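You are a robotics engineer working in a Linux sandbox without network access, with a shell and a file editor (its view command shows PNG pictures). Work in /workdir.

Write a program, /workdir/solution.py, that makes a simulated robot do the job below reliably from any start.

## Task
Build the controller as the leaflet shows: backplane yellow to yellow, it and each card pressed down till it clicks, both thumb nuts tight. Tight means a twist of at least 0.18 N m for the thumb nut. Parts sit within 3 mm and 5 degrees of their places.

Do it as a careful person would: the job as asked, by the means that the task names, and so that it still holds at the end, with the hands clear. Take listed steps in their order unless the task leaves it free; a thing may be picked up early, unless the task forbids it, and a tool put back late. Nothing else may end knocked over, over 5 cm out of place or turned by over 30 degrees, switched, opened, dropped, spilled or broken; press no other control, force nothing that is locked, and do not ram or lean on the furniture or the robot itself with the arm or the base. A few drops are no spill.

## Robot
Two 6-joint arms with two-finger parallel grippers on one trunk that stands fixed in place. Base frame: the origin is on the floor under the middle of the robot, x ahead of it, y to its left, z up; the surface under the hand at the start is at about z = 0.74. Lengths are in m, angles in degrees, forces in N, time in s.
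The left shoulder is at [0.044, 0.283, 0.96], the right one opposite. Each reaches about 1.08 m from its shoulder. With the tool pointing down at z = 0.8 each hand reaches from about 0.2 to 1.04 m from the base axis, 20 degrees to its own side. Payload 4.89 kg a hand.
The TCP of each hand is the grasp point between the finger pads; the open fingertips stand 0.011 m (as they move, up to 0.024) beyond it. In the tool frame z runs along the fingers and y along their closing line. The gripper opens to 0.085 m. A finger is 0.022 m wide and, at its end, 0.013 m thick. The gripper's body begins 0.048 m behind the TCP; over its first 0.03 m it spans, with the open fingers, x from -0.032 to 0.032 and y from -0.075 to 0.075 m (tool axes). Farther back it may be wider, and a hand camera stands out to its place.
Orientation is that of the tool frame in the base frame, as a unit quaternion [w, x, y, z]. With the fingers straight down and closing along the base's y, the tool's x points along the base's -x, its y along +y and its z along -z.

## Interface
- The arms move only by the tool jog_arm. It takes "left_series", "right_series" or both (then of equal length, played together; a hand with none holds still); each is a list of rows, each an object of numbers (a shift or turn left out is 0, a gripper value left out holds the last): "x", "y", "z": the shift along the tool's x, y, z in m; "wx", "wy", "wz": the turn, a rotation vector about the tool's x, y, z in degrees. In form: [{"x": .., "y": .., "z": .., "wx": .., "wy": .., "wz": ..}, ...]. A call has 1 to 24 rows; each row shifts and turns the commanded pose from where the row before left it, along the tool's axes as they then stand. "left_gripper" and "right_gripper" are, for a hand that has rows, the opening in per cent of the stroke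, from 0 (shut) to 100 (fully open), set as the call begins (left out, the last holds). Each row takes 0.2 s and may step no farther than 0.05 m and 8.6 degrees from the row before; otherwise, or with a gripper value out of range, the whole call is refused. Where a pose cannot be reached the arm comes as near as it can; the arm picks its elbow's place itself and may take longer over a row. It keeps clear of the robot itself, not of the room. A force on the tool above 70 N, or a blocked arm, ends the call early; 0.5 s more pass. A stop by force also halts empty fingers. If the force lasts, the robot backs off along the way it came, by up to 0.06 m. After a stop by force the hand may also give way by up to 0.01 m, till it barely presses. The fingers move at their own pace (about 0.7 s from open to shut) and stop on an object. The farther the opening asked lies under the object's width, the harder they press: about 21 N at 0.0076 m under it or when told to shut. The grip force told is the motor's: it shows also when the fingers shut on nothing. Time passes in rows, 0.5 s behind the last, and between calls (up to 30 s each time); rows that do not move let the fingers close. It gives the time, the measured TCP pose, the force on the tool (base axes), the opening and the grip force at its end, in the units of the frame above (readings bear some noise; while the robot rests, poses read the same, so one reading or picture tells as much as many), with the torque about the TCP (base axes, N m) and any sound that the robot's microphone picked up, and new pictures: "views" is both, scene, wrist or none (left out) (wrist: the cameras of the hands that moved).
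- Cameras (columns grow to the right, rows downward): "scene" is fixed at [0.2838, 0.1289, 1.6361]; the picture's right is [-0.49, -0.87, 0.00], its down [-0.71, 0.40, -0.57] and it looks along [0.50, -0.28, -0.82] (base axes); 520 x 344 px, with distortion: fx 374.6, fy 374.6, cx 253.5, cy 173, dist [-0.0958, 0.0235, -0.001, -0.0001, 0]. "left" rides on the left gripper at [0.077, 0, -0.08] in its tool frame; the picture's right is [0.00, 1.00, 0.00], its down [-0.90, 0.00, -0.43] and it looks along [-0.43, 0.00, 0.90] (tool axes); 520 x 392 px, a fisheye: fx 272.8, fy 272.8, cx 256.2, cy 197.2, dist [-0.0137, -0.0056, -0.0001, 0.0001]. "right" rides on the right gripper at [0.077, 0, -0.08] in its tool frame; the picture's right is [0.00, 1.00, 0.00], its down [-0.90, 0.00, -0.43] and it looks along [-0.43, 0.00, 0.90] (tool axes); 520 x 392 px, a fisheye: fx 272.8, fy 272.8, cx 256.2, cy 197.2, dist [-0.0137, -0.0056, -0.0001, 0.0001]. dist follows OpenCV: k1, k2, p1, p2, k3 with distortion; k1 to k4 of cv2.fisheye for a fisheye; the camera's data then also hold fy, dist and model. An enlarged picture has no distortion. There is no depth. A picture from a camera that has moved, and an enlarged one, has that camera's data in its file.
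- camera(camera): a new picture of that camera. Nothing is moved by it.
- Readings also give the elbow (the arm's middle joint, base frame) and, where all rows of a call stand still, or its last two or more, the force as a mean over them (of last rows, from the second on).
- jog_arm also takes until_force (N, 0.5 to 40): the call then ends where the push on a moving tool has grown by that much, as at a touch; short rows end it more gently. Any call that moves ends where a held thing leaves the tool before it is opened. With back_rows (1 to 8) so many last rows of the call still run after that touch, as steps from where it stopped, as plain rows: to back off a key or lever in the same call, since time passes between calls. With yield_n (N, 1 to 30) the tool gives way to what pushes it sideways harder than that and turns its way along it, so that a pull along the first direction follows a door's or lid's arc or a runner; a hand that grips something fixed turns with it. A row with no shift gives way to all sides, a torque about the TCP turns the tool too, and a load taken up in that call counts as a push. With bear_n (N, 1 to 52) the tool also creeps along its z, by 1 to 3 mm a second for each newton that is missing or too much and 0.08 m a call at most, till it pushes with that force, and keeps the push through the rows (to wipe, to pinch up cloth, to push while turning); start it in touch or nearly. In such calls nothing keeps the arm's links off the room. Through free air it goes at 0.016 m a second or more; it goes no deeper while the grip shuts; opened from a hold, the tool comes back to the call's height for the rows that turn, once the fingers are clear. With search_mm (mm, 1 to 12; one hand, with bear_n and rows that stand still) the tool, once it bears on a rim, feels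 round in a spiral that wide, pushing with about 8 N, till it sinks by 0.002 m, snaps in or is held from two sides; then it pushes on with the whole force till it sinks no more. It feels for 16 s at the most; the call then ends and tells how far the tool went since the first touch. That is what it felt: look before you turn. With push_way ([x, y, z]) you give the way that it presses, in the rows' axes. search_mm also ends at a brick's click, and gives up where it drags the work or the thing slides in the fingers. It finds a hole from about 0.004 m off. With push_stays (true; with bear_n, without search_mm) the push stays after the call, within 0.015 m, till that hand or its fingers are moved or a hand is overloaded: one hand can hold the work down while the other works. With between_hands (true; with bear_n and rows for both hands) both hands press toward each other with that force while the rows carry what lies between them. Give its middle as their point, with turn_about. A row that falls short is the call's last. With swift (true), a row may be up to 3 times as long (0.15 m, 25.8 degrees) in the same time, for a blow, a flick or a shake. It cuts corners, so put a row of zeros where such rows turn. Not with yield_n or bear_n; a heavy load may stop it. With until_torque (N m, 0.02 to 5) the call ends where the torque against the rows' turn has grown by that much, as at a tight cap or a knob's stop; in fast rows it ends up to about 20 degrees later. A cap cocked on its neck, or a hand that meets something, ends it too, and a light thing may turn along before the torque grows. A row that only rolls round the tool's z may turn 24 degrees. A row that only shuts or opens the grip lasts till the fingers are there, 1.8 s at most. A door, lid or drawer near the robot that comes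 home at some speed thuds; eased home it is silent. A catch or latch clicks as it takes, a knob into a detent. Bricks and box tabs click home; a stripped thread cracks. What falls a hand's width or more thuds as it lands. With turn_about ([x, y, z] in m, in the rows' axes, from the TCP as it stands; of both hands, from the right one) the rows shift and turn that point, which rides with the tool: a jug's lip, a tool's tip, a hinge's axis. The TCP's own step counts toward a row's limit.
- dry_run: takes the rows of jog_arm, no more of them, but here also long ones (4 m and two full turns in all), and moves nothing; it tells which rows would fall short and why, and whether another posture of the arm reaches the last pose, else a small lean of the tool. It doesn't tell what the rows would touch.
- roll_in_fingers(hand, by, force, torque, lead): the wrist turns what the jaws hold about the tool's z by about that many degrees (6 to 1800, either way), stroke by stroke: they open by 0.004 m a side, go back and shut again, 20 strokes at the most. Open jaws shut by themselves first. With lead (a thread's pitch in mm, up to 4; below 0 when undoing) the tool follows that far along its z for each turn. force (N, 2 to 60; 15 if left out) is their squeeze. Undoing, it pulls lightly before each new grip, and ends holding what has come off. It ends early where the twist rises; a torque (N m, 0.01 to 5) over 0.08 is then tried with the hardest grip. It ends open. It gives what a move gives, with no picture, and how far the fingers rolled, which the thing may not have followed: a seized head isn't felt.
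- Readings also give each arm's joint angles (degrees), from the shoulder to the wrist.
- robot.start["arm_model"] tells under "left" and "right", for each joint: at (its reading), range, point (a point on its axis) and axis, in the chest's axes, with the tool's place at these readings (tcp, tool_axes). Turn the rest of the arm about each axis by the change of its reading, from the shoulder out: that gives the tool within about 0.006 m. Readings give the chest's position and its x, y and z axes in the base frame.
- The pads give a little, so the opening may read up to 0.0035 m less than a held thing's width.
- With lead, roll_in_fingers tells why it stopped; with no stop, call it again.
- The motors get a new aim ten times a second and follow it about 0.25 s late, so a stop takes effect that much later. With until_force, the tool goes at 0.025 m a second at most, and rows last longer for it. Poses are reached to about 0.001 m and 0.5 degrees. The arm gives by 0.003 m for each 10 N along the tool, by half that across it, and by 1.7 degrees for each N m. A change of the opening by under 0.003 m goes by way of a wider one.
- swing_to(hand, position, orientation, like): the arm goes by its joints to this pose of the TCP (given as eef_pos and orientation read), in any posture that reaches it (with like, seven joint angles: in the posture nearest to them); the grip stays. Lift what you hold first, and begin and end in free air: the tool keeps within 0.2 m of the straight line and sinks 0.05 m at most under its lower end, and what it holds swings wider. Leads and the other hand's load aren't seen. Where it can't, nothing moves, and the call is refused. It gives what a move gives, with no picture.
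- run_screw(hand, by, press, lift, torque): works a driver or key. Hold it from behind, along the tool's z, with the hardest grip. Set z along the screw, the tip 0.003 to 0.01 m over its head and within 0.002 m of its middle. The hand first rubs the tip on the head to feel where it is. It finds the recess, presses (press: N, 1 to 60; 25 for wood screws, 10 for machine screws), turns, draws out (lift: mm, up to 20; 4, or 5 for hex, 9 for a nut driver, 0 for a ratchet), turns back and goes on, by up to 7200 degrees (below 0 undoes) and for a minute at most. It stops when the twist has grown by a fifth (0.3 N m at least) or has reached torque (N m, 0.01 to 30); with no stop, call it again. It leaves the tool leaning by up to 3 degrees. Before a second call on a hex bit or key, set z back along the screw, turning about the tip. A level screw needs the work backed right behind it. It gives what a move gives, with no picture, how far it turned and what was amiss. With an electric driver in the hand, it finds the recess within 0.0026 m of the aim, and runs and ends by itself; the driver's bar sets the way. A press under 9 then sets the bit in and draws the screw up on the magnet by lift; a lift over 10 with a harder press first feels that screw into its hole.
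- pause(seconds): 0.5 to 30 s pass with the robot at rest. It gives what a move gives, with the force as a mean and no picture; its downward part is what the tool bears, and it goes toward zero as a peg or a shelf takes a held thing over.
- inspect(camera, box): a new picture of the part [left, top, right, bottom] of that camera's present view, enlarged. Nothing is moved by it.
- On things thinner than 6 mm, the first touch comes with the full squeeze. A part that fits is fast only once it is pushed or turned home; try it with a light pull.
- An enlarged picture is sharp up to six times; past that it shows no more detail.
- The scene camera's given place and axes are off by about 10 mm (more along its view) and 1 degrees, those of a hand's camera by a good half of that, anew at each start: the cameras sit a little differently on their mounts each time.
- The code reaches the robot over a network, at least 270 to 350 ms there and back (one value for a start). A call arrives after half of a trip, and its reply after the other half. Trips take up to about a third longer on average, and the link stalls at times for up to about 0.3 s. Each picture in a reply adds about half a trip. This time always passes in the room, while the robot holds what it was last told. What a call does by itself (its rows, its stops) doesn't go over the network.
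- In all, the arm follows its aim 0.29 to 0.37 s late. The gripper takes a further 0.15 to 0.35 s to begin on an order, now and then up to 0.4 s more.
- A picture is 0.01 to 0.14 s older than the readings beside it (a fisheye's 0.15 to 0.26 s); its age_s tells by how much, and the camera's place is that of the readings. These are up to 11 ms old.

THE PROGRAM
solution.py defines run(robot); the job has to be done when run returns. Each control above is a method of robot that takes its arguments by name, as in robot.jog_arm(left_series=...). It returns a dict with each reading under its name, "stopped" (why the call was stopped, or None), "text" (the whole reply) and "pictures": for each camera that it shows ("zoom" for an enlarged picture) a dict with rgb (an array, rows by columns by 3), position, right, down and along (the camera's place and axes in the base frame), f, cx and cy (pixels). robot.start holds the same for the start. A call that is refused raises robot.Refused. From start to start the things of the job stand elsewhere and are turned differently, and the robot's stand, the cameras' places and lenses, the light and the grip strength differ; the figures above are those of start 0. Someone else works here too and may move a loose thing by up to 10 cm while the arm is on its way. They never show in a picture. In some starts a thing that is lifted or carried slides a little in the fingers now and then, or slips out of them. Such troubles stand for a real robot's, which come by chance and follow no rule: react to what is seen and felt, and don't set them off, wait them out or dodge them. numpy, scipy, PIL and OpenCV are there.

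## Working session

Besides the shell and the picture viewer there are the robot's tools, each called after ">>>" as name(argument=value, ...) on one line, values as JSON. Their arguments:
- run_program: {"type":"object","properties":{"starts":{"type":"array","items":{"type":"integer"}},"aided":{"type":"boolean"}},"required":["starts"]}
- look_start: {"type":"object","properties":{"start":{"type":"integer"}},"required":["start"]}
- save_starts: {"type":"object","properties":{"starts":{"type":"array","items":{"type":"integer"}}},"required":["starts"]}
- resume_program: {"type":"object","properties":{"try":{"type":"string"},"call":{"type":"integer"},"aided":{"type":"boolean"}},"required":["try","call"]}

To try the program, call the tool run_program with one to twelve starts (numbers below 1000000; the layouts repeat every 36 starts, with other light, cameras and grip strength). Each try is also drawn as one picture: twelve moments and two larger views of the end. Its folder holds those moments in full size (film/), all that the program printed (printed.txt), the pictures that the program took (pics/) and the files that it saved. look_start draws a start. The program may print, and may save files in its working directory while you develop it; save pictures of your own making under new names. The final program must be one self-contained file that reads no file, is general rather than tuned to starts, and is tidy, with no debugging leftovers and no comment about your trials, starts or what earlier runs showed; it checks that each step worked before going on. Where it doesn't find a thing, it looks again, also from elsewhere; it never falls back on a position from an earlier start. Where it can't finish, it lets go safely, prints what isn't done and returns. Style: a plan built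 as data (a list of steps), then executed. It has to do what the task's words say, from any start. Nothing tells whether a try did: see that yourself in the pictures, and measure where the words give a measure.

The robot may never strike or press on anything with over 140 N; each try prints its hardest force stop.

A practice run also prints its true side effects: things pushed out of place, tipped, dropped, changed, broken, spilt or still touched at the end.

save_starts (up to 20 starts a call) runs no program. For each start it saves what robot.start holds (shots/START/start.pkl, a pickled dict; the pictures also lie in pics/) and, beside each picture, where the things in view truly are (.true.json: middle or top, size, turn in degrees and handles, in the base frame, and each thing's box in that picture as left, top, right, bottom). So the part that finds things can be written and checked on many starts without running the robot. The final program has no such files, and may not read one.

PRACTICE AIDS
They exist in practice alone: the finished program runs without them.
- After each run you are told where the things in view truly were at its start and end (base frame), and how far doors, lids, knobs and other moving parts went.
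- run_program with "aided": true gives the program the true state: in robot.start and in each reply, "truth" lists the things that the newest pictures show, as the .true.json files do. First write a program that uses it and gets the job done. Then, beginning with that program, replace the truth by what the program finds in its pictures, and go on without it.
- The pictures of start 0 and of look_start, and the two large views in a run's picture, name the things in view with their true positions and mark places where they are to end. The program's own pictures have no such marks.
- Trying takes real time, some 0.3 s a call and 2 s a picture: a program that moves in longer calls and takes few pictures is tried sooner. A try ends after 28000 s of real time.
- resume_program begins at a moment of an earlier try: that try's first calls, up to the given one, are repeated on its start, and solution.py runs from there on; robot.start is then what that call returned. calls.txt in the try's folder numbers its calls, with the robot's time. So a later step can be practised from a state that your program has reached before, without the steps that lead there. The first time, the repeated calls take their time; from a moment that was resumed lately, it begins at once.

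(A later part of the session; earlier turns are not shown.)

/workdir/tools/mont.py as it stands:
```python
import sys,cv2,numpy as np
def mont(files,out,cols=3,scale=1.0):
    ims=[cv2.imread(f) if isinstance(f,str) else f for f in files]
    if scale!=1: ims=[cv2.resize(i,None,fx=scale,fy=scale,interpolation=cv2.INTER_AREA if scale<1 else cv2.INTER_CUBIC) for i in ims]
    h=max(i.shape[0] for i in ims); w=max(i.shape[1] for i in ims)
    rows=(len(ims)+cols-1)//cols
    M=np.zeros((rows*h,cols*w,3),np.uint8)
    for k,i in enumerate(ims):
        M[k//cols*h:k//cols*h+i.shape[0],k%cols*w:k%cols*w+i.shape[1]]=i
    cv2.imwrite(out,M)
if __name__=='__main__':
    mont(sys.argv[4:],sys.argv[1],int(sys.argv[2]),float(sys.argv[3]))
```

```bash
cd /workdir; cat src/d_fitting2.py src/g_bench.py
```

```text
# ---------------------------------------------------------------- searching the space around a spot

BINS = 12
LINES = np.array([pose(yaw=137.508 * k)[:3, :3] @ (np.sqrt(1 - z * z), 0, z) for k, z in enumerate(np.linspace(0, 1, 110))])


def edge_maps(view, size):
    """For each direction in the picture, how much nearer each pixel is to such an edge than those around it."""
    square = ((cv2.Sobel(view.tones, -1, 1, 0) + 1j * cv2.Sobel(view.tones, -1, 0, 1)) ** 2).mean(2)
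    plain, maps = ramp(np.abs(square) ** 0.5, 10, 35), []
    for angle in np.arange(BINS) * 2 * np.pi / BINS:
        along = (plain * ramp(-np.cos(np.angle(square) - angle), 0.55, 0.9)).astype(np.float32)
        near = cv2.GaussianBlur(cv2.dilate(along, disc(size)), (0, 0), size / 4)
        maps.append(near - 0.7 * cv2.GaussianBlur(near, (0, 0), 2.5 * size))
    return np.array(maps)


class Space:
    """A grid of points over the table, with what the views show at each that the known things don't account for."""

    def __init__(self, views, things, spot, spacing):
        steps = np.arange(-40, 40) * spacing
        z, x, y = np.meshgrid(TABLE + np.arange(0, 80 + 30 * spacing, spacing), spot[0] + steps, spot[1] + steps, indexing="ij")
        self.views, self.spacing, self.strides = views, spacing, np.array([80, 1, 80 * 80])
        self.points = np.stack([x, y, z], -1).reshape(-1, 3)
        self.depth = np.full(len(self.points), np.inf)
        for thing in things:
            local = apply(inv(thing.place), self.points)
            near = np.flatnonzero(((local > thing.shape.bounds[0] - 4) & (local < thing.shape.bounds[1] + 4)).all(1))
            for low, high in thing.shape.boxes:
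                self.depth[near] = np.minimum(self.depth[near], np.maximum(low - local[near], local[near] - high).max(1))
        self.pixels, self.slopes, seen = [], [], []
        for view in views:
            local = apply(inv(view.camera), self.points)
            pixels = view.project(local)
            coarse = local.reshape(z.shape + (3,))[::2, ::2, ::2]
            shown = view.shows(coarse.reshape(-1, 3), things)[1].reshape(coarse.shape[:3])
            seen.append(shown.repeat(2, 0).repeat(2, 1).repeat(2, 2)[:len(z)].ravel() & view.within(pixels))
            columns, rows = np.rint(np.where(seen[-1][:, None], pixels, 0)).astype(np.int32).T
            self.pixels.append(rows * view.rgb.shape[1] + columns)
            self.slopes.append(np.array([(view.project(local + axis) - pixels) @ (1, 1j)
                                         for axis in view.camera[:3, :3]], np.complex64))
        self.weights = (seen / np.maximum(np.sum(seen, 0), 2.5)).astype(np.float32)

    def volume(self, values):
        """The views' values averaged, as bytes. What lies in a known thing counts against, what lies on it counts nothing."""
        mean = (self.weights * values).sum(0)
        mean = np.where(self.depth < -1.5, -1, np.where(self.depth < 2, np.minimum(mean, 0), mean))
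        return np.rint(100 + 100 * mean).astype(np.uint16)

    def edges(self):
        """A volume for the edges along each of the LINES."""
        maps = [edge_maps(view, self.spacing * np.median(np.abs(slopes).max(0))).reshape(BINS, -1)
                for view, slopes in zip(self.views, self.slopes)]
        return [self.volume([edge[np.rint(np.angle(line @ slopes) * (BINS / np.pi)).astype(int) % BINS, pixels]
                             for edge, slopes, pixels in zip(maps, self.slopes, self.pixels)])
                for line in LINES.astype(np.float32)]

    def colour(self, colour):
        return self.volume([1.3 * cv2.blur(view.likeness(colour), (5, 5)).ravel()[pixels] - 0.3
                            for view, pixels in zip(self.views, self.pixels)])


def attitudes(shape, spacing):
    """Rotations that move the shape's corners by about two spacings each. Half turns about its z are left out."""
    half = np.ptp(shape.bounds, axis=0) / 2
    step, roll_step = np.degrees(2 * spacing / half.max()), min(45, np.degrees(2 * spacing / np.sort(half)[1]))
    angles = [(yaw, pitch, roll) for pitch in np.linspace(-90, 90, round(180 / step) | 1)
              for yaw in np.arange(0, 180, step / max(np.cos(np.radians(pitch)), 0.05))
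              for roll in np.linspace(0, 360, 4 * round(90 / roll_step), endpoint=False)]
    return Rotation.from_euler("ZYX", angles, degrees=True).as_matrix() @ pose(yaw=90 * (half[1] > half[0]))[:3, :3]


def search_space(views, shape, things, spot, count=30):
    """Likely poses of a shape that lies anyhow near the spot, the best first."""
    space = Space(views, things, spot, 2.0 if shape is NUT else 4.0)
    pieces = shape.pieces[np.linspace(0, len(shape.pieces) - 1, 50).astype(int)]
    runs, (colour, coloured) = pieces[:, 1] - pieces[:, 0], next(iter(shape.colours.items()))
    points = np.r_[pieces.mean(1), coloured[::max(1, len(coloured) // 9)]] - shape.middle
    edges, tint, found = space.edges(), space.colour(colour), []
    for R in attitudes(shape, space.spacing):
        shifts = np.rint(points @ R.T / space.spacing).astype(int) @ space.strides
        first, last = -shifts.min(), len(tint) - shifts.max()
        if first >= last:
            continue
        total = np.zeros(last - first, np.uint16)
        volumes = [edges[k] for k in np.abs(runs @ R.T @ LINES.T).argmax(1)]
        for shift, volume in itertools.zip_longest(shifts, volumes, fillvalue=tint):
            total += volume[first + shift:last + shift]
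        best = total.argmax()
        T = np.eye(4)
        T[:3] = np.c_[R, space.points[first + best] - R @ shape.middle]
        found.append((float(total[best]), T))
    scores, poses = map(np.array, zip(*found))
    outlines, chosen = shape.pieces[::10, 0] @ poses[:, :3, :3].transpose(0, 2, 1) + poses[:, None, :3, 3], []
    for _ in range(count):
        best = scores.argmax()
        chosen.append(poses[best])
        scores[lengths(outlines - outlines[best]).max(1) < 4.5 * space.spacing] = -np.inf
    return chosen


def turned(shape, T, **angles):
    """The pose turned about the shape's middle."""
    return T @ pose(*shape.middle) @ turn(**angles) @ pose(*-shape.middle)


def lookalikes(shape, T):
    """Poses near this one, or turned over, in which the shape would look much the same."""
    ways = (T, turned(shape, T, x=180), turned(shape, T, y=180), T @ pose(yaw=180))[:2 if shape is NUT else 4]
    near = [T @ pose(x, y) for x, y in ((5, 0), (-5, 0), (0, 5), (0, -5))]
    return [way @ pose(z=z) for way in ways for z in (0, 5, -5)] + near


def distinct(found, shape):
    """The scored poses without those that have the shape's middle where an earlier one has it."""
    middles = np.array([apply(T, shape.middle) for _, T in found])
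    return [entry for k, entry in enumerate(found) if (lengths(middles[:k] - middles[k]) > 12).all()]


def likelihood(views, thing, things):
    """How well the thing's edges and colour agree with the views.

    It is less where little of the thing is in sight, where it would float and where it would lie inside another.
    """
    in_sight = sum(trace.count for trace in traces_of(views, [thing], things, 1)) / len(views) / len(thing.shape.pieces)
    agreement = support(views, thing, things) + 0.3 * ramp(colour_match(views, thing, things), 0.1, 0.5)
    over, beside = (clearance(thing.shape.boxes, thing.place, others)
                    for others in ([BENCH_TOP], [other for other in things if other is not thing]))
    amiss = max(0, -over - 2.5, -beside - 7.5, min(over, beside) - 4)
    return agreement * ramp(in_sight, 0, 0.12) - min(0.04 * amiss, 0.4)


def faces_front(views, card, things):
    """Whether the card's label and chips, which are rich in contrast, are on the face that its pose says."""
    votes = 0
    for view, way in itertools.product(views, (1, -1)):
        frame = view.frame_of(card)
        eye = inv(frame)[:3, 3] - card.shape.middle
        for depth, heights in ((5.8, np.arange(73, 85)), (0.9, np.arange(20, 56, 3))):
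            points = [(way * depth, y, z) for y in range(-18, 19) for z in heights]
            pixels, seen = view.shows(apply(frame, points), things)
            if seen.mean() > 0.4 and way * eye[0] > 0.2 * norm(eye):
                light = sample(view.rgb, pixels[seen][:, None]).sum(2)
                votes += eye[0] / norm(eye) * np.clip(light.std() / light.mean() - 0.13, -0.1, 0.1)
    return votes >= 0


# ---------------------------------------------------------------- the bench

ON_TABLE, ANYHOW = (5, 5, 0.05, 0.05, 0.05, 3), (6, 6, 6, 8, 8, 8)


def block(thing, margin=0):
    """A solid block around the thing."""
    return Thing(thing.name, Shape([thing.shape.bounds + [[-margin], [margin]]], spacing=400), thing.place)


def footprint(shape, inset=0):
    (x0, y0, z0), (x1, y1, z1) = shape.bounds + [[inset], [-inset]]
    return np.array(spots(np.linspace(x0, x1, 7), np.linspace(y0, y1, 3), z0) + spots((x0, x1), (y0, y1), z1))


def grounded(shape, T):
    """The pose moved up or down till the shape touches the table."""
    return raised(T, TABLE - min(apply(T, corners(b))[:, 2].min() for b in shape.boxes))


class Bench:
    """What lies where."""

    def __init__(self):
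        self.cage = Thing("cage", CAGE)
        self.parts = [Thing(step.name, step.shape, step=step) for step in PLAN]
        self.sought = [self.cage, Thing("card rack", LOADED_RACK), Thing("cassette stand", LOADED_STAND),
                       *(part for part in self.parts if part.shape in (BACKPLANE, BAR, NUT))]
        self.things, self.wall = [], []
        self.table = self.clutter = None

    def others(self, *things):
        return [other for other in self.things + self.wall if other not in things]

    def loose(self):
        return [thing for thing in self.things if thing.step and not thing.holder]

    def astray(self):
        """The parts that lie otherwise than they were laid out."""
        return [part for part in self.loose() if part.step.drop or not np.allclose(part.pose, on_table(part.pose))]

    def to_do(self):
        return [part for part in self.parts if part.holder is not self.cage]

    def lose(self, part):
        part.hand_to(None)
        self.things.remove(part)

    def seats(self, part):
        return np.array([self.cage.pose @ pose(part.step.x, 0, part.step.z, spin) for spin in part.step.spins])

    def slots(self, part):
        """The holders and places of the free slots in which the part can stand."""
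        slots = [(holder, holder.pose @ pose(x, 0, HOLDER_FLOOR, yaw)) for holder in self.things
                 for x in {RACK: RACK_SLOTS, STAND: STAND_SLOTS}.get(holder.shape, ()) for yaw in ALONG_Y]
        taken = [other.place[:3, 3] for other in self.others(part) if other.step]
        return [(holder, place) for holder, place in slots
                if part.step.drop and lengths(taken - place[:3, 3]).min() > 10]

    def homes(self, part):
        """The free slots, and the seat if it is the part's turn."""
        return self.slots(part) + [(self.cage, seat) for seat in self.seats(part) if part is self.to_do()[0]]

    def straighten(self, part):
        """Puts the part into the slot or seat, or upright on the table, where it very nearly stands so."""
        middle = pose(*part.shape.middle)
        for holder, place in self.homes(part) + [(None, on_table(part.place))]:
            error = offset(place @ middle, part.place @ middle)
            on_stud = holder and part.shape is NUT and norm(error[:2]) < 6 and -10 < error[2] < 3
            if on_stud or norm(error[:2]) < 4 and abs(error[2]) < 5 and norm(error[3:]) < 5:
                part.pose, part.holder = raised(place, error[2] if on_stud else 0), None
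                return part.hand_to(holder)

    # ---- things as they were laid out

    def find(self, views, thing):
        """Searches the table for the thing. Tells whether it is there."""
        own = [part for part in self.things if part.holder is thing]
        others, before = self.others(thing, *own, *self.wall), thing.pose
        for score, thing.pose in search(views, thing.shape, others):
            if score > 0.6 and clearance(thing.shape.boxes, thing.pose, others) > -8:
                fit(views, {thing: ON_TABLE}, others + own + [thing], (7, 5, 4, 3, 2, 2))
                if recognised(views, thing, others + own + [thing]):
                    thing.pose = on_table(thing.pose)
                    return True
        thing.pose = before
        return False

    def survey(self, views):
        """Looks for all that is still sought, and maps the table once all is found."""
        for thing in list(self.sought):
            if self.find(views, thing):
                self.sought.remove(thing)
                self.things.append(thing)
                if thing.shape is LOADED_RACK:
                    self.unpack(views, thing, RACK, RACK_SLOTS, list(CARDS.values()), (0, 180))
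                elif thing.shape is LOADED_STAND:
                    self.unpack(views, thing, STAND, STAND_SLOTS, (FAN, FILTER), (0,))
        if not self.sought:
            self.map_table(views)

    def unpack(self, views, holder, empty, slots, kinds, spins):
        """Tells by their colours which parts stand in the holder's slots, and which way they face."""
        parts = [part for part in self.parts if part.shape in kinds]
        places, trials = [pose(slot, 0, HOLDER_FLOOR) for slot in slots], []
        for holder.pose in [holder.pose @ pose(yaw=spin) for spin in spins]:
            matches = np.array([[colour_match(views, replace(part, pose=place, holder=holder), self.things)
                                 for place in places] for part in parts])
            rows, columns = linear_sum_assignment(matches, maximize=True)
            trials.append((matches[rows, columns].sum(), holder.pose, columns))
        _, holder.pose, columns = max(trials, key=lambda trial: trial[0])
        holder.shape = empty
        for part, column in zip(parts, columns):
            part.pose, part.holder = places[column], holder
        self.things += parts

    def bareness(self, views):
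        """A map that is above 0 on bare table, below 0 on anything unknown and 0 where the views don't see."""
        blocks = [block(thing, 10) for thing in self.things]
        return bench_map(views, blocks, 0, lambda view, pixels: sample(view.likeness("bare"), pixels) - 0.4)

    def map_table(self, views):
        """Maps the table, and takes whatever stands behind it, such as the leaflet, for a sloping wall."""
        bare = self.bareness(views)
        self.clutter = cv2.dilate((bare < 0).astype(np.uint8), disc(5)) > 0
        foreign = cv2.morphologyEx((bare < 0).astype(np.uint8), cv2.MORPH_OPEN, np.ones((3, 3)))
        _, labels, stats, _ = cv2.connectedComponentsWithStats(foreign)
        foreign = (labels > 0) & (stats[labels, cv2.CC_STAT_AREA] > 250)
        labels = cv2.connectedComponents((~foreign).astype(np.uint8), connectivity=4)[1]
        begun = np.cumsum((bare > 0.3) | (heights(self.things) > 0), axis=0) > 0
        self.table = (labels == labels[cells(self.cage.pose[:3, 3])]) & begun
        within = cv2.erode(self.table.astype(np.uint8), np.ones((1, 21)))
        behind = foreign & (np.cumsum(within, axis=0) > 60)
        front = np.where(behind, BENCH[..., 0], 1400).min(0)
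        usual = median_filter(front, 41)
        front, boxes = minimum_filter(np.clip(front, usual - 12, usual), 5) // 8 * 8, []
        for x, columns in itertools.groupby(zip(front, BENCH[0, :, 1]), lambda column: column[0]):
            ys = [y for _, y in columns]
            boxes += [box((x + back, x + 300), (ys[0] - CELL / 2, ys[-1] + CELL / 2), (0, top))
                      for back, top in ((0, 25), (14, 55), (30, 90), (48, 135), (72, 270)) if x + back < BENCH[-1, 0, 0]]
        self.wall = [Thing("wall", Shape(boxes, spacing=400), pose(z=TABLE))] if boxes else []

    # ---- parts that have fallen

    def strays(self, views):
        """The middles of the largest patches on the table that were bare, and that no known thing accounts for."""
        foreign = (self.bareness(views) < 0) & self.table & ~self.clutter
        foreign = cv2.morphologyEx(foreign.astype(np.uint8), cv2.MORPH_CLOSE, disc(7))
        _, _, stats, middles = cv2.connectedComponentsWithStats(cv2.morphologyEx(foreign, cv2.MORPH_OPEN, disc(3)))
        largest = np.argsort(-stats[1:, cv2.CC_STAT_AREA])[:3] + 1
        return [np.r_[BENCH[0, 0] + CELL * middles[k, ::-1], TABLE] for k in largest]

    def ranked(self, views, part, starts):
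        """The poses to which the part fits from these, the likeliest first, each with its likelihood."""
        things, found = self.things + [part], []
        for part.pose in starts:
            fit(views, {part: ANYHOW}, things, (10, 8, 6, 4, 3, 2, 2))
            found.append((likelihood(views, part, things), part.pose))
        return sorted(found, key=lambda entry: -entry[0])

    def guesses(self, views, part, spot):
        """Where the part may lie near the spot."""
        homes = [place for _, place in self.homes(part) if norm((place[:3, 3] - spot)[:2]) < 80]
        found = self.ranked(views, part, homes + search_space(views, part.shape, self.things, spot))
        again = [start for _, place in distinct(found, part.shape)[:4] for start in lookalikes(part.shape, place)]
        found = sorted(found + self.ranked(views, part, again), key=lambda entry: -entry[0])
        return [place for score, place in distinct(found, part.shape)[:3] if score > 0.5]

    def confirm(self, views, part):
        """Fits the part to close views of its guessed place. Tells whether it is there."""
        score, part.pose = self.ranked(views, part, lookalikes(part.shape, part.pose))[0]
        if score < 0.75:
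            return False
        if part.shape is BAR and tilt_of(part.pose) > 90:
            part.pose = turned(BAR, part.pose, x=180)
        if part.shape in CARDS.values() and not faces_front(views, part, self.things):
            part.pose = part.pose @ pose(yaw=180)
        if abs(grounded(part.shape, part.pose) - part.pose).max() < 3:
            part.pose = grounded(part.shape, part.pose)
        self.things.append(part)
        self.straighten(part)
        return True

    # ---- ways through the air

    def course(self, arm, target):
        """Poses that lead from over the tool to over the target. A load stays low, and off the table's edges."""
        load = [thing for thing in self.things if thing.holder is arm]
        hand = outline(np.r_[finger_boxes(0, arm.width), hand_boxes(STROKE)])
        points = dotted(np.concatenate([hand] + [apply(part.pose, outline(part.shape.boxes)) for part in load]), 20)
        relief = np.maximum(heights(self.others(*load, *self.wall), 12) + 12, TABLE + (22 if load else 140))
        way = np.array([arm.T] + between(arm.side, arm.T, target, 25 if load else 42))
        way[1:-1, 2, 3] = way[[0, -1], 2, 3].min()
        aside = np.outer(np.sin(np.linspace(0, np.pi, len(way))), np.cross((target - arm.T)[:3, 3], (0, 0, 1)))
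        ways = {bulge: skimming(arm.side, placed(bulge * aside) @ way, points.reshape(-1, 3), relief,
                                heights(self.wall, 6), 15 if load else 30)
                for bulge in ((0, 0.2, -0.2, 0.4, -0.4) if load else (0,))}

        def risk(bulge):
            track = (ways[bulge] @ load[0].pose)[:, :3, 3]
            return np.mean(track[:, 2] + 2 * np.maximum(0, 130 - inland(self.table)[cells(track)])) + 40 * abs(bulge)

        return ways[min(ways, key=risk) if load else 0]
```

```bash
cd /workdir; cat src/d_fitting.py; cat dev/hook.py dev/inject.py dev/off.py
```

```text
# ---------------------------------------------------------------- fitting shapes to pictures

VIEW_DOUBT = (0.5, 0.5, 0.5, 0.1, 0.1, 0.1)
HUES = {"red": (0, 14), "orange": (22, 9), "yellow": (43, 10), "green": (143, 25), "blue": (230, 20)}


class View:
    """A picture of a hand camera, with the pose that the tool had: as commanded, unless it was read well off that."""

    def __init__(self, arm, picture):
        read = pose(*np.multiply(picture["position"], 1000))
        read[:3, :3] = np.transpose([picture["right"], picture["down"], picture["along"]])
        error = offset(arm.T, read @ inv(MOUNT))
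        share = norm(error[:3]) ** 2 / (norm(error[:3]) ** 2 + 1.6 ** 2)
        self.arm, self.opening = arm, arm.width
        self.tool = nudged(arm.T, error * np.repeat([share, 0.8], 3))
        self.f, self.centre = picture["f"], np.array([picture["cx"], picture["cy"]])
        self.lens = picture.get("dist") if picture.get("model") == "fisheye" else None
        self.rgb = cv2.GaussianBlur(picture["rgb"].astype(np.float32), (0, 0), 0.7)
        self.tones = 16 * np.sqrt(self.rgb + 4)

    @property
    def camera(self):
        return self.tool @ self.arm.mount

    def frame_of(self, thing):
        """The thing's pose in the camera's frame."""
        return inv(self.arm.mount) @ thing.pose if thing.holder is self.arm else inv(self.camera) @ thing.place

    def project(self, points):
        flat = points[..., :2] / np.maximum(points[..., 2:], 1e-3)
        if self.lens is not None:
            radius = np.maximum(np.linalg.norm(flat, axis=-1, keepdims=True), 1e-9)
            angle = np.arctan(radius)
            flat = flat / radius * angle * np.polyval(np.r_[self.lens[::-1], 1], angle ** 2)
        return flat * self.f + self.centre

    def within(self, pixels, margin=3):
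        inside = ((pixels > margin) & (pixels < np.array(self.rgb.shape[1::-1]) - 1 - margin)).all(-1)
        return inside if self.lens is None else inside & (np.linalg.norm(pixels - self.centre, axis=-1) < 270)

    def clear(self, points, things):
        """Which of the points (camera frame) neither the things nor the hand hide."""
        seen = ~hidden(apply(self.arm.mount, points), self.arm.mount[:3, 3], hand_in_view(self.opening))
        for thing in things:
            back = inv(self.frame_of(thing))
            local = apply(back, points)
            behind = seen & hidden(local, back[:3, 3], thing.shape.bounds[None])
            if behind.any():
                seen[behind] = ~hidden(local[behind], back[:3, 3], thing.shape.boxes)
        return seen

    def shows(self, points, things):
        """The pixels of the points (camera frame), and which of them are in sight."""
        pixels = self.project(points)
        seen = self.within(pixels)
        seen[seen] = self.clear(points[seen], things)
        return pixels, seen

    def likeness(self, colour):
        """How much each pixel has that colour, from 0 to 1, judged against the table's."""
        hue, tint, light = cv2.split(cv2.cvtColor(self.rgb / self.arm.table_colour, cv2.COLOR_RGB2HSV))
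        if colour in HUES:
            middle, width = HUES[colour]
            return np.exp(-(wrap(hue - middle) / width) ** 2) * ramp(tint, 0.08, 0.3)
        grey = ramp(tint, 0.3, 0.15)
        if colour == "dark":
            return grey * ramp(light, 0.75, 0.55)
        if colour == "white":
            return grey * ramp(light, 0.85, 1.15)
        spread = np.abs(light - cv2.blur(light, (3, 3))) if colour == "even" else cv2.blur(
            np.abs(light - cv2.blur(light, (5, 5))), (3, 3))
        even = ramp(spread, 0.04, 0.01) * ramp(light, 0.5, 0.7)
        return even * (grey if colour == "even" else ramp(tint, 0.1, 0.05))


def ramp(value, zero, one):
    return np.clip((value - zero) / (one - zero), 0, 1)


def disc(size):
    return cv2.getStructuringElement(cv2.MORPH_ELLIPSE, (round(size) | 1,) * 2)


def sample(image, pixels):
    grid = np.ascontiguousarray(pixels, np.float32).reshape(len(pixels), -1, 2)
    return cv2.remap(image, grid, None, cv2.INTER_LINEAR, borderMode=cv2.BORDER_REPLICATE).reshape(
        pixels.shape[:-1] + image.shape[2:])


class Trace:
    """The pieces of edge that a view shows of a thing and of what it holds, and the picture's edges beside each."""

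    def __init__(self, view, thing, things, reach):
        self.view, self.thing, self.frame = view, thing, view.frame_of(thing) @ thing.pivot
        riders = [apply(rider.pose, rider.shape.pieces) for rider in things if rider.holder is thing]
        ends = apply(view.frame_of(thing), np.concatenate([thing.shape.pieces] + riders))
        pixels = view.project(ends)
        run = pixels[:, 1] - pixels[:, 0]
        shown = view.within(pixels).all(1) & (np.linalg.norm(run, axis=1) > 2)
        if thing.shape is not PADS:
            shown[shown] = view.clear(ends[shown].reshape(-1, 3), things).reshape(-1, 2).all(1)
        self.count = int(shown.sum())
        if not self.count:
            return
        self.points, pixels, run = ends[shown].mean(1), pixels[shown], run[shown]
        normal = run[:, ::-1] * [-1, 1] / np.linalg.norm(run, axis=1, keepdims=True)
        middle = view.project(self.points)
        self.slope = np.stack([((view.project(self.points + 0.01 * axis) - middle) * normal).sum(1) / 0.01
                               for axis in np.eye(3)], 1)
        self.worth = np.ones(self.count)
        if thing.holder is view.arm and thing.shape is not PADS:
            # An edge that is seen nearly from the pads' plane tells nothing of a slide along them.
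            own = self.slope @ self.frame[:3, :3]
            own *= np.abs(own) > 0.14 * lengths(own)[:, None]
            self.slope, self.worth = own @ self.frame[:3, :3].T, np.where(own[:, ::2].any(1), 1, 0.3)
        beside = np.arange(-reach - 1.0, reach + 1.1, 0.5)
        strip = (middle[:, None, None] + run[:, None, None] * np.linspace(-0.5, 0.5, 7)[:, None, None]
                 + normal[:, None, None] * beside[:, None])
        profile = sample(view.tones, strip).mean(1)
        steep = np.linalg.norm(profile[:, 2:] - profile[:, :-2], axis=2)
        before, here, after = steep[:, :-2], steep[:, 1:-1], steep[:, 2:]
        self.strength = np.minimum(here / 14, 1) * ((here >= before) & (here > after) & (here > 2.5))
        self.beside = beside[2:-2] + np.clip(0.25 * (before - after) / np.minimum(before - 2 * here + after, -1e-6),
                                             -0.25, 0.25)
        self.reach = reach

    def lever(self, frame):
        """Pixels that each piece moves for a twist of its thing in that frame (given in the camera's)."""
        slope = self.slope @ frame[:3, :3]
        return np.c_[slope, np.radians(np.cross(apply(inv(frame), self.points), slope))]

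    def nearest(self):
        """How far beside each piece its edge lies, and how plain that is."""
        best = (np.sqrt(self.strength) * np.exp(-2 * (self.beside / self.reach) ** 2)).argmax(1)
        rows = np.arange(self.count)
        return self.beside[rows, best], self.strength[rows, best]

    def votes(self, twists):
        """How many pieces meet an edge after each of these twists of the thing."""
        echo = cv2.GaussianBlur(self.strength.astype(np.float32), (0, 0), 2.5, sigmaY=0.01)
        echo = np.pad(echo - echo.mean(1, keepdims=True), ((0, 0), (1, 1)))
        shifts = (twists @ self.lever(self.frame).T).astype(np.float32)
        columns = np.clip(np.rint(2 * shifts + echo.shape[1] // 2), 0, echo.shape[1] - 1).astype(np.int16)
        return echo[np.arange(self.count), columns].sum(1)


def traces_of(views, wanted, things, reach):
    traces = [Trace(view, thing, things, reach) for view in views for thing in wanted]
    return [trace for trace in traces if trace.count]


def sweep(view, thing, things, spans, count=1):
    """Poses of the thing, within spans about its pivot, at which many of its edges meet the picture's."""
    spans = np.array(spans, float)
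    probe = Trace(view, thing, things, 1)
    if not probe.count:
        return [thing.pose]
    pixels = np.abs(probe.lever(probe.frame))[probe.worth == probe.worth.max()] * spans
    steps = np.minimum(np.ceil(np.percentile(pixels, 75, axis=0) / 1.5), 15).astype(int)
    grid = np.array(list(itertools.product(*(np.arange(-n, n + 1) for n in steps))))
    shares = grid / np.maximum(steps, 1)
    trace = Trace(view, thing, things, int(min(np.percentile(pixels.sum(1), 90), 70)) + 3)
    votes = trace.votes(shares * spans)
    votes, poses = votes - 0.03 * votes.max() * (shares ** 2).sum(1), []
    for _ in range(count):
        best = votes.argmax()
        poses.append(thing.twisted(spans * shares[best]))
        votes[np.abs(grid - grid[best]).max(1) < 3] = -np.inf
    return poses


def fit(views, wanted, things, reaches=(5, 4, 3, 2, 2), mount_doubt=None):
    """Moves the wanted things, each within its doubt, till their edges lie on those of the views.

    With mount_doubt the camera's mount and the views' poses are fitted too.
    """
    doubts = [doubt for doubt in wanted.values()]
    if mount_doubt is not None:
        doubts += [VIEW_DOUBT] * len(views) + [mount_doubt]
    prior = np.diag(np.maximum(np.concatenate(doubts), 1e-4) ** -2.0)
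    moved = np.zeros(len(prior))
    for reach in reaches:
        traces = traces_of(views, wanted, things, reach)
        if not traces:
            return
        blocks = []
        for trace in traces:
            block = np.zeros((trace.count, len(doubts), 6))
            block[:, list(wanted).index(trace.thing)] = trace.lever(trace.frame)
            if mount_doubt is not None:
                block[:, -1] = -trace.lever(np.eye(4))
                if trace.thing.holder is not trace.view.arm:
                    block[:, len(wanted) + views.index(trace.view)] = -trace.lever(inv(trace.view.arm.mount))
            blocks.append(block.reshape(trace.count, -1))
        J = np.concatenate(blocks)
        gaps, trust = np.concatenate([trace.nearest() for trace in traces], axis=1)
        step = np.zeros(len(prior))
        for _ in range(6):
            weighted = J.T * trust / (1 + ((gaps - J @ step) / (0.22 * reach)) ** 2)
            step = np.linalg.solve(weighted @ J + prior, weighted @ gaps - prior @ moved)
        moved += step
        changes = step.reshape(-1, 6)
        for thing, change in zip(wanted, changes):
            thing.pose = thing.twisted(change)
        if mount_doubt is not None:
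            for view, change in zip(views, changes[len(wanted):]):
                view.tool = view.tool @ twist(change)
            views[0].arm.mount = views[0].arm.mount @ twist(changes[-1])


def support(views, thing, things):
    """The share of the thing's edges in view that lie on edges of the pictures."""
    found = [(*trace.nearest(), trace.worth) for trace in traces_of(views, [thing], things, 3)]
    gaps, trust, worth = np.concatenate(found + [[[0], [0], [2]]], axis=1)
    return float(np.average((np.abs(gaps) < 1.2) * np.minimum(2 * trust, 1), weights=worth))


def match(view, thing, things, spans, doubt):
    """Moves the thing to the pose within the spans that the view supports best."""
    trials = []
    for thing.pose in [thing.pose] + sweep(view, thing, things, spans, 4):
        fit([view], {thing: doubt}, things, (6, 4, 3, 2, 2))
        trials.append((support([view], thing, things) + 0.02 * (not trials), thing.pose))
    thing.pose = max(trials, key=lambda trial: trial[0])[1]


def colour_match(views, thing, things, default=0):
    """How well the thing's coloured spots agree with the views, by the worst colour in sight; else the default."""
    matches = []
    for colour, points in thing.shape.colours.items():
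        values = []
        for view in views:
            pixels, seen = view.shows(apply(view.frame_of(thing), points), things)
            values += list(sample(view.likeness(colour), pixels[:, None])[seen, 0])
        if values:
            matches.append(np.mean(values))
    return float(min(matches, default=default))


def recognised(views, thing, things):
    return support(views, thing, things) > 0.5 and colour_match(views, thing, things, 1) > 0.12


def calibrate(view):
    """Finds where the camera sits on its hand from a view of the open fingers. Tells how well that went."""
    arm = view.arm
    pads = Thing("pads", PADS, np.eye(4), arm)
    trials = []
    for depth in range(-20, 21, 4):
        arm.mount = MOUNT @ pose(z=depth)
        arm.mount = inv(sweep(view, pads, [], (10, 10, 0, 0, 0, 0))[0]) @ arm.mount
        fit([view], {pads: np.zeros(6)}, [], (8, 6, 4, 3, 2, 2), mount_doubt=(3, 3, 3, 0.7, 0.7, 0.7))
        trials.append((support([view], pads, []), arm.mount))
    share, arm.mount = max(trials, key=lambda trial: trial[0])
    return share


# ---------------------------------------------------------------- searching the table

CELL = 3.0
BENCH = np.stack(np.meshgrid(np.arange(480, 1170, CELL), np.arange(-840, 480, CELL), indexing="ij"), -1)


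def bench_map(views, things, height, feature):
    """A feature of the views, laid on the level plane at that height and averaged. It is 0 where none sees."""
    points = np.dstack([BENCH, np.full(BENCH.shape[:2], TABLE + height)])
    total = weights = 0
    for view in views:
        local = apply(inv(view.camera), points)
        coarse = local[1::3, 1::3]
        seen = view.shows(coarse.reshape(-1, 3), things)[1].reshape(coarse.shape[:2])
        weight = cv2.resize(seen.astype(np.float32), BENCH.shape[1::-1]) ** 2 / (local ** 2).sum(2) ** 2
        total, weights = total + weight * feature(view, view.project(local)), weights + weight
    return total / np.maximum(weights, 1e-20)


def edge_feature(view, pixels):
    """Edges as complex numbers: their plainness, turned by twice their direction."""
    tones = sample(view.tones, pixels)
    square = ((cv2.Sobel(tones, -1, 0, 1) + 1j * cv2.Sobel(tones, -1, 1, 0)) ** 2).mean(2)
    return -square / (np.abs(square) + 40 ** 2)


def seen_from_above(shape):
    """The middles and directions of a shape's level edges that show from above, grouped by height."""
    pieces = shape.pieces[np.abs(shape.pieces[:, 0, 2] - shape.pieces[:, 1, 2]) < 0.1]
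    pieces = pieces[~hidden(pieces.mean(1) + [0, 0, 0.3], np.array([0, 0, 1e6]), shape.boxes * [1.001, 1.001, 1])]
    pieces = pieces[::max(1, len(pieces) // 120)]
    middles, runs = pieces.mean(1), pieces[:, 1] - pieces[:, 0]
    return middles, np.exp(2j * np.arctan2(runs[:, 1], runs[:, 0]))


def search(views, shape, things, count=4):
    """Likely poses of a shape that stands on the table, the best first."""
    middles, directions = seen_from_above(shape)
    levels = np.round(middles[:, 2] / 5) * 5
    edges = {level: bench_map(views, things, level, edge_feature) for level in set(levels)}
    margin = 50
    edges = {level: [np.pad(cv2.GaussianBlur(part.astype(np.float32), (0, 0), 0.7), margin)
                     for part in (image.real, image.imag)] for level, image in edges.items()}
    layers = []
    for colour, points in shape.colours.items():
        image = bench_map(views, things, points[0, 2], lambda view, pixels: sample(view.likeness(colour), pixels))
        layers.append((np.pad(image.astype(np.float32), margin), points, 0.5 / len(points) / len(shape.colours)))
    rows, columns = BENCH.shape[:2]
    best, best_yaw = np.zeros((rows, columns), np.float32), np.zeros((rows, columns))
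    for yaw in np.arange(0, 360, 360 if shape is NUT else 2.5):
        score = np.zeros((rows, columns), np.float32)

        def add(image, point, weight):
            i, j = np.rint(apply(pose(yaw=yaw), point)[:2] / CELL).astype(int) + margin
            cv2.scaleAdd(image[i:i + rows, j:j + columns], weight, score, score)

        for middle, level, direction in zip(middles, levels, directions * np.exp(2j * np.radians(yaw))):
            add(edges[level][0], middle, direction.real / len(middles))
            add(edges[level][1], middle, direction.imag / len(middles))
        for image, points, weight in layers:
            for point in points:
                add(image, point, weight)
        best_yaw[score > best], best = yaw, np.maximum(best, score)
    poses = []
    for _ in range(count):
        cell = np.unravel_index(best.argmax(), best.shape)
        poses.append((float(best[cell]), pose(*BENCH[cell], TABLE, best_yaw[cell])))
        best[np.linalg.norm(BENCH - BENCH[cell], axis=2) < 25] = 0
    return poses


def table_colour(views):
    """The colour of the table, which fills most of the bench."""
    points = np.c_[BENCH[70:160:3, ::3].reshape(-1, 2), np.full(BENCH[70:160:3, ::3].size // 2, TABLE)]
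    colours = []
    for view in views:
        pixels, seen = view.shows(apply(inv(view.camera), points), [])
        colours.append(sample(view.rgb, pixels[seen][:, None])[:, 0])
    return np.median(np.concatenate(colours), axis=0)


# ================================================================ dev hook
import pickle, time, traceback, functools
np.set_printoptions(suppress=True, precision=1, linewidth=200)
DEV = dict(job=None, n=0, t=0, truth=[])
def _state(job):
    def h(t): return None if t.holder is None else t.holder.side if isinstance(t.holder, Arm) else job.bench.things.index(t.holder)
    names = {id(v): k for k, v in globals().items() if isinstance(v, Shape)} | {id(v): f"CARDS['{k}']" for k, v in CARDS.items()}
    return dict(things=[(t.name, names[id(t.shape)], t.pose.copy(), h(t), job.bench.parts.index(t) if t in job.bench.parts else None) for t in job.bench.things],
                arms={s: (a.T.copy(), a.mount.copy(), a.table_colour, a.width) for s, a in job.arms.items()}, side=job.arm.side)
class _Robot:
    def __init__(s, robot): s.r = robot; s.start = robot.start; s.Refused = robot.Refused; s.calls = 0
    def __getattr__(s, name):
        def call(**kw):
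            reply = getattr(s.r, name)(**kw); s.calls += 1
            DEV['t'] = reply.get('time', DEV['t'])
            odd = [l[:170] for l in reply['text'].split('\n') if l.startswith(('heard', 'fingers rolled')) or (l.startswith('stopped') and 'as was asked' not in l)]
            odd += [l[:250] for l in reply['text'].split('\n') if 'out of reach' in l]
            if odd: say('   !', *odd)
            if name in ('camera', 'inspect'):
                t = reply.get('truth'); t = t['things'] if isinstance(t, dict) else t
                DEV['truth'] = t or []
                pic = list(reply['pictures'].values())[0]
                pickle.dump(dict(pic=pic, state=_state(DEV['job']), truth=t, call=s.calls), open(f"view{DEV['n']:03}.pkl", 'wb')); DEV['n'] += 1
            return reply
        return call
def say(*a): _print(f"[{DEV['job'].robot.calls} {DEV['t']:.0f}s v{DEV['n'] - 1}]", *a, file=DEV.setdefault('f', open('log.txt', 'a')), flush=True)
_print = print
def print(*a, **k):
    _print(*a, **k); say('>>', *a)
def err(thing):
    c = apply(thing.place, thing.shape.bounds.mean(0)); best = None
    for t in DEV['truth']:
        if thing.name.split()[0] in t['name'] and (thing.name != 'card rack'):
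            d = c - np.array(t['centre']) * 1000
            if best is None or norm(d) < norm(best[0]): best = d, (yaw_of(thing.place) - t['yaw'] + 90) % 180 - 90, t['tilt']
    return '' if best is None else f"err {best[0]} yaw {best[1]:.1f} tilt {best[2]}"
_match = match
def match(view, t, things, *a):
    before = t.pose; _match(view, t, things, *a)
    say('  fit', t.name, 'HELD' if isinstance(t.holder, Arm) else '', untwist(inv(before) @ t.pose), f"sup {support([view], t, things):.2f} col {colour_match([view], t, things):.2f}", err(t))
def _trace(cls, name, show):
    f = getattr(cls, name)
    @functools.wraps(f)
    def g(self, *a, **k):
        t0 = time.process_time(); out = f(self, *a, **k); text = show(self, a, out, time.process_time() - t0)
        if text: say(text)
        return out
    setattr(cls, name, g)
def _po(T): return f"{T[:3, 3].round()} yaw {yaw_of(T):.0f} tilt {tilt_of(T):.0f}"
def _mv(m):
    if not m: return 'none'
    return f"{m.manner} {m.thing.name} {m.grip.side} lean {180 - tilt_of(m.thing.place @ m.grip.grasp):.0f} w {m.grip.hold.width:.0f} from {_po(m.thing.place)} to {_po(m.goal)}"
def _next(s, a, o, t):
    job = DEV['job']
    pickle.dump(dict(state=_state(job), table=job.bench.table, clutter=job.bench.clutter, wall=[w.shape.boxes for w in job.bench.wall]), open(f"state{job.robot.calls:03}.pkl", 'wb'))
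    return f"== {_mv(o)} ({t:.0f}s)"
_trace(Planner, 'next_move', _next)
_trace(Planner, 'rescue', lambda s, a, o, t: (o or s.bench.astray()) and _next(s, a, o, t) + ' rescue')
_trace(Arm, 'feel', lambda s, a, o, t: o and f"  touch {s.T[2, 3] - a[0][2, 3]:.1f} short F {s.force}")
_trace(Arm, 'grip', lambda s, a, o, t: f"  grip {a[0]:.0f} {ft(s)}")
def ft(a): return f"Ft {a.T[:3, :3].T @ a.force} M {a.T[:3, :3].T @ a.read('wrist_torque') * 100} w {a.width:.1f}"
_trace(Job, 'ease', lambda s, a, o, t: f"  ease {o} {ft(s.arm)}")
_trace(Job, 'slide_down', lambda s, a, o, t: f"  down at {o:.1f}")
_trace(Job, 'press', lambda s, a, o, t: f"  pressed {a[0].name} latched {s.latched}")
_trace(Bench, 'find', lambda s, a, o, t: f"  find {a[1].name} {o} {_po(a[1].pose) if o else ''} {t:.0f}s")
_trace(Bench, 'guesses', lambda s, a, o, t: f"  guesses {a[1].name} at {a[2]}: {[_po(T) for T in o]} {t:.0f}s")
_trace(Bench, 'ranked', lambda s, a, o, t: f"    ranked {[(round(float(e[0]), 2), round(tilt_of(e[1]))) for e in o[:5]]} {t:.0f}s")
_trace(Bench, 'strays', lambda s, a, o, t: f"  strays {o}")
_trace(Bench, 'confirm', lambda s, a, o, t: f"  confirm {a[1].name} {o} {_po(a[1].place)} holder {a[1].holder and a[1].holder.name} {err(a[1])} {t:.0f}s")
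_init = Job.__init__
def _ini(self, robot):
    DEV['job'] = self; _init(self, _Robot(robot))
Job.__init__ = _ini
_run = run
def run(robot):
    try: _run(robot)
    except Exception:
        say(traceback.format_exc()); raise


# ================================================================ drop injection
class _Done(BaseException): pass
INJ = dict(left=None, done=collections.Counter(), rng=None)
CAP, FIRST = 1500, (0, 1, 3, 5, 7, 9)
_grasp = Job.grasp
def _gr(self, move):
    if INJ['rng'] is None:
        INJ['rng'] = np.random.default_rng(int(abs(self.robot.start['right_ft_force'][0] * 1000 + self.robot.start['left_eef_pos'][0] * 1e5)))
        INJ['first'] = INJ['rng'].choice(FIRST); say('WINDOW', INJ['first'])
    _grasp(self, move); part = move.thing; INJ['left'] = None
    if part.step and move.manner != 'screw' and not INJ['done'][part]:
        k = self.bench.parts.index(part)
        if k >= INJ['first'] and INJ['rng'].random() < (0.35 if 1 <= k <= 6 and INJ['first'] == 0 else 0.8):
            INJ['left'] = INJ['rng'].uniform(1.5, 7); INJ['done'][part] += 1
Job.grasp = _gr
_follow = Arm.follow
def _fo(self, poses, opening=None, **options):
    job = DEV['job']
    if DEV['t'] > CAP and not job.load: raise _Done
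    if INJ['left'] is None or not job.load or not self.pinch: return _follow(self, poses, opening, **options)
    rows = int(INJ['left'] / 0.2)
    if rows >= len(poses) or options:
        INJ['left'] = None if options else max(0, INJ['left'] - 0.2 * len(poses) - 0.9); return _follow(self, poses, opening, **options)
    INJ['left'] = None
    _follow(self, poses[:max(1, rows)], opening)
    say('DROP', job.load.name, _po(job.load.place))
    self.jog([{'x': 0.0}] * 2, min(85, self.width + 14)); self.jog([{'x': 0.0}] * 2, 0); self.resync()
    if self.dropped: raise Trouble('the part slipped out of the fingers')
    say('CAUGHT', self.width)
    return _follow(self, poses[max(1, rows):] or poses[-1:], opening)
Arm.follow = _fo
_run2 = run
def run(robot):
    try: _run2(robot)
    except _Done: say('CAPPED')
"""offline helpers: exec this"""
import pickle,sys,glob,json,time
for f in sorted(glob.glob('/workdir/src/[a-y]*.py')): exec(compile(open(f).read(),f,'exec'))
np.set_printoptions(suppress=True,precision=2,linewidth=170)
sys.path.insert(0,'/workdir/tools')
from mont import mont
class FakeArm(Arm):
    width=85
    def __init__(s,side): s.side=side;s.mount=MOUNT.copy();s.T=pose(520,480 if side=='left' else -480,1050)@DOWN;s.width=85
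def load(run):
    L=pickle.load(open(f'/workdir/runs/{run}/log.pkl','rb'));arms={s:FakeArm(s) for s in SIDES};V=[]
    for l in L:
        if l['kind']!='pic':continue
        a=arms[l['side']];p=l['pic'];a.T=l['T'].copy();a.width=l['width'];v=View(a,p);v.tag=l['tag'];v.raw=p['rgb'];V.append(v)
    return arms,V
def covered(things): return heights(things)>0
def layout(n):
    T={}
    for f in glob.glob(f'/workdir/shots/{n%36}/pics/*.true.json'):
        for t in json.load(open(f))['things']:
            c=np.array(t['centre'])*1000;T[(t['name'],round(c[0]),round(c[1]))]=pose(c[0],c[1],round(t['foot_top_z'][0]*1000),t['yaw'])
    W={}
    for (k,_,_),p in T.items(): W.setdefault(k.replace(' plug-in card',''),[]).append(p)
    return W
def draw(view,shown,things,scale=1,gamma=1):
    im=cv2.resize(view.raw[:,:,::-1],None,fx=scale,fy=scale,interpolation=cv2.INTER_CUBIC).copy()
    if gamma!=1: im=(255*(im/255.)**gamma).astype('uint8')
    for t in shown:
        P=apply(view.frame_of(t),t.shape.pieces);P=(P[:,:1]+(P[:,1:]-P[:,:1])*np.linspace(0,1,3)[:,None]).reshape(-1,3)
        P=P[view.clear(P,things)]
        for u in (view.project(P)+.5)*scale-.5:
            if 0<=u[0]<im.shape[1]-1 and 0<=u[1]<im.shape[0]-1: im[int(u[1]+.5),int(u[0]+.5)]=(255,0,255)
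    return im
def bench_of(n):
    """a Bench at the true poses of layout n"""
    W=layout(n);b=Bench();b.sought=[]
    b.cage.pose=W['card cage'][0]
    rack=Thing('card rack',RACK,pose(*(W['white'][0][:2,3]+W['blue'][0][:2,3])/2,740,-90));stand=Thing('stand',STAND,pose(*(W['fan cassette'][0][:2,3]+W['air filter'][0][:2,3])/2,740,-90))
    for p in b.parts:
        p.pose=W[p.name.replace(' card','')].pop()
        if p.shape in (FAN,FILTER): p.hand_to(stand)
        elif 'card' in p.name: p.hand_to(rack);p.pose[1,3]=0
    b.things=[b.cage,rack,stand]+b.parts;b.rack=rack
    return b
def mapim(b,tag,extra=()):
    im=np.dstack([b.table*150]*3).astype('uint8')
    for w in b.wall:
        for bx in w.shape.boxes[::3]: im[covered([Thing('',Shape([bx]),pose())])]=(0,0,200)
    im[covered(extra)]=(255,160,0);im[covered(b.things)]=(0,200,0)
    im=im[::-1,::-1].copy();cv2.putText(im,str(tag),(4,220),0,.5,(0,255,255));return im
def restore(state):
    arms={s:FakeArm(s) for s in SIDES};b=Bench();b.sought=[];things=[]
    for s,(T,mount,tc,w) in state['arms'].items(): a=arms[s];a.T,a.mount,a.table_colour,a.width=T,mount,tc,w
    for name,shape,p,h,k in state['things']:
        t=b.cage if name=='cage' else b.parts[k] if k is not None else Thing(name,eval(shape));t.pose=p;things.append(t)
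    for t,(_,_,_,h,_) in zip(things,state['things']): t.holder=None if h is None else arms[h] if isinstance(h,str) else things[h]
    b.things=things
    return b,arms,arms[state['side']]
def getview(run,n):
    d=pickle.load(open(f'/workdir/runs/{run}/view{n:03}.pkl','rb'));b,arms,arm=restore(d['state'])
    v=View(arm,d['pic']);v.raw=d['pic']['rgb'];v.truth=d['truth'];v.call=d['call']
    return b,v
def getstate(run,n):
    d=pickle.load(open(f'/workdir/runs/{run}/state{n:03}.pkl','rb'));b,arms,arm=restore(d['state'])
    b.table=d['table'];b.wall=[Thing('wall',Shape([x for x in w if x[0,0]<1167],spacing=400),pose(z=TABLE)) for w in d['wall']]
    return b,arms
```

```bash
cd /workdir; cat dev/plan_all.py dev/maps.py dev/sum.py; ls dev; nproc
```

```text
exec(open('/workdir/dev/off.py').read())
import os
def prepared(n):
    b=bench_of(n);f=f'/workdir/dev/map{n}.pkl'
    if os.path.exists(f):
        m=pickle.load(open(f,'rb'));b.table=m['table'];b.wall=[Thing('wall',Shape([x for x in w if x[0,0]<1167],spacing=400),pose(z=TABLE)) for w in m['wall']]
    else:
        x,y=b.rack.pose[:2,3];b.table=(BENCH[...,0]>x-150)&(BENCH[...,1]<y+280)&(BENCH[...,1]>y-900)
        b.wall=[Thing('wall',Shape([box((x+290+k,x+600),(-400,150),(0,t)) for k,t in ((-4,50),(25,130),(70,270))],spacing=400),pose(z=TABLE))];b.table&=heights(b.wall)==0
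    return b
def desc(m):
    T=m.thing.place@m.grip.grasp;lean=round(180-tilt_of(T))
    return f"{m.grip.side[0]}{lean or ''}"
def simulate(n,b=None):
    b=b or prepared(n);p=Planner(b);t0=time.time();out=[];was=[];im=None
    for k in range(30):
        if not b.to_do(): break
        m=p.rescue() or p.next_move()
        if not m: out.append('NONE '+b.to_do()[0].name);break
        t=m.thing
        if m.manner=='install':
            if im is None: im=mapim(b,n,was)
            out.append(desc(m));t.pose,t.holder=m.goal,None;t.hand_to(b.cage)
            if t.step.top:
                if not p.usable([Hold([t.step.top], ALONG_X + ALONG_Y, 35, (0, 0, 0), 25)],[t.place],b.others(t)): out[-1]+='!'
            continue
        was.append(block(t));d=(m.goal-t.place)[:2,3]
        out.append(f"[{m.manner} {t.name.split()[-1]} {desc(m)} {d.round()}{' turn %d'%wrap(yaw_of(m.goal)-yaw_of(t.place)) if m.manner=='drag' else ''}]")
        t.pose,t.holder=m.goal.copy(),None
        if m.manner=='rake': t.pose[:2,3]-=8*d/norm(d)
        if m.manner=='park': b.straighten(t)
    print(n,' '.join(out),f'{time.time()-t0:.0f}s',flush=True);cv2.imwrite(f'/tmp/p{n:02}.png',mapim(b,n,was) if im is None else im)
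if __name__=='__main__':
    for n in eval(sys.argv[1]): simulate(n)
import glob,pickle,os,re
for f in sorted(glob.glob('/workdir/runs/*/state*.pkl')):
    n=int(re.search(r'start(\d+)',f).group(1))%36;m=f'/workdir/dev/map{n}.pkl'
    if not os.path.exists(m):
        d=pickle.load(open(f,'rb'));pickle.dump(dict(table=d['table'],wall=d['wall']),open(m,'wb'))
print('no map:',[n for n in range(36) if not os.path.exists(f'/workdir/dev/map{n}.pkl')])
import sys,glob,re
# sum.py runprefix [pattern]
for f in sorted(glob.glob(f'/workdir/runs/{sys.argv[1]}*/log.txt'),key=lambda f:int(re.search(r'start(\d+)',f).group(1))):
    out=[];L=open(f).read().split('\n');full=len(sys.argv)>2
    for l in L:
        m=re.match(r'\[(\d+) (\d+)s v(-?\d+)\] (.*)',l)
        if not m:
            if 'Error' in l: out.append(l)
            continue
        c,t,v,x=m.groups();x=x.strip()
        sh=lambda s:s.replace(' card','').replace('thumb ','').replace('retaining ','').replace(' cassette','').replace('air ','')
        if x.startswith('== install'): out.append(sh(re.match(r'== install (.*?) (left|right)',x).group(1))[:3]+('*' if 'rescue' in x else ''))
        elif x.startswith('== none'): out.append('NONE')
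        elif x.startswith('=='): out.append(sh('-'.join(re.match(r'== (\w+) (.*?) (left|right)',x).groups()[:2])))
        elif x.startswith('DROP'): out.append(f'\n   DROP@v{v}')
        elif x.startswith('confirm'):
            k=re.search(r'(True|False) .* tilt (\d+) holder (.*?) (?:err \[(.*?)\] yaw (\S+) tilt (\d+))? ?\d+s',x);e=k.group(4)
            e=f' e{sum(float(a)**2 for a in e.split())**.5:.0f} t{k.group(2)}/{k.group(6)}' if e else ' e?'
            out.append(f"<v{v} {'ok' if k.group(1)=='True' else 'no'}{e}{'' if k.group(3)=='None' else ' '+k.group(3).split()[-1]}>")
        elif x.startswith('>> Trouble'): out.append('['+sh(x[12:-1]).replace('the part slipped out of the fingers','slip').replace('the ','')[:45]+']')
        elif x.startswith(('>> Stopped','>> The con','CAPPED','CAUGHT','WINDOW')): out.append(x+f' {t}s')
        elif x.startswith('>> Not'): out.append(x[:60])
        elif x.startswith('strays'): out.append('strays')
        elif 'pop' in x: out.append('POP')
        elif x.startswith('down at') and float(x.split()[-1])>20: out.append('^')
    print(f.split('/')[-2],' '.join(out))
__pycache__
cal1.py
common.py
drops.py
drops2.py
drops3.py
drops4.py
e4.py
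e5.py
ev.py
fit0.py
found0.0.pkl
found0.3.pkl
found0.4.pkl
found1.0.pkl
found1.1.pkl
found1.2.pkl
found11.0.pkl
found11.1.pkl
found11.2.pkl
found11.4.pkl
found3.0.pkl
found3.1.pkl
found3.4.pkl
found5.0.pkl
found5.1.pkl
found5.2.pkl
found5.3.pkl
found5.4.pkl
found6.0.pkl
found6.1.pkl
found6.2.pkl
found6.3.pkl
found7.0.pkl
found7.1.pkl
found7.2.pkl
found7.3.pkl
found9.0.pkl
found9.1.pkl
found9.2.pkl
found9.3.pkl
found9.4.pkl
hook.py
inject.py
joint.pkl
joint.py
lay.py
lib0.py
map0.pkl
map1.pkl
map10.pkl
map11.pkl
map12.pkl
map13.pkl
map14.pkl
map16.pkl
map18.pkl
map2.pkl
map20.pkl
map21.pkl
map23.pkl
map28.pkl
map3.pkl
map30.pkl
map4.pkl
map5.pkl
map6.pkl
map7.pkl
map8.pkl
map9.pkl
maps.py
meas.py
off.py
plan_all.py
see.py
slides.py
src_ctx4
sum.py
why.py
why2.py
x1.py
x2.py
x3.py
x4.py
x5.py
2
```

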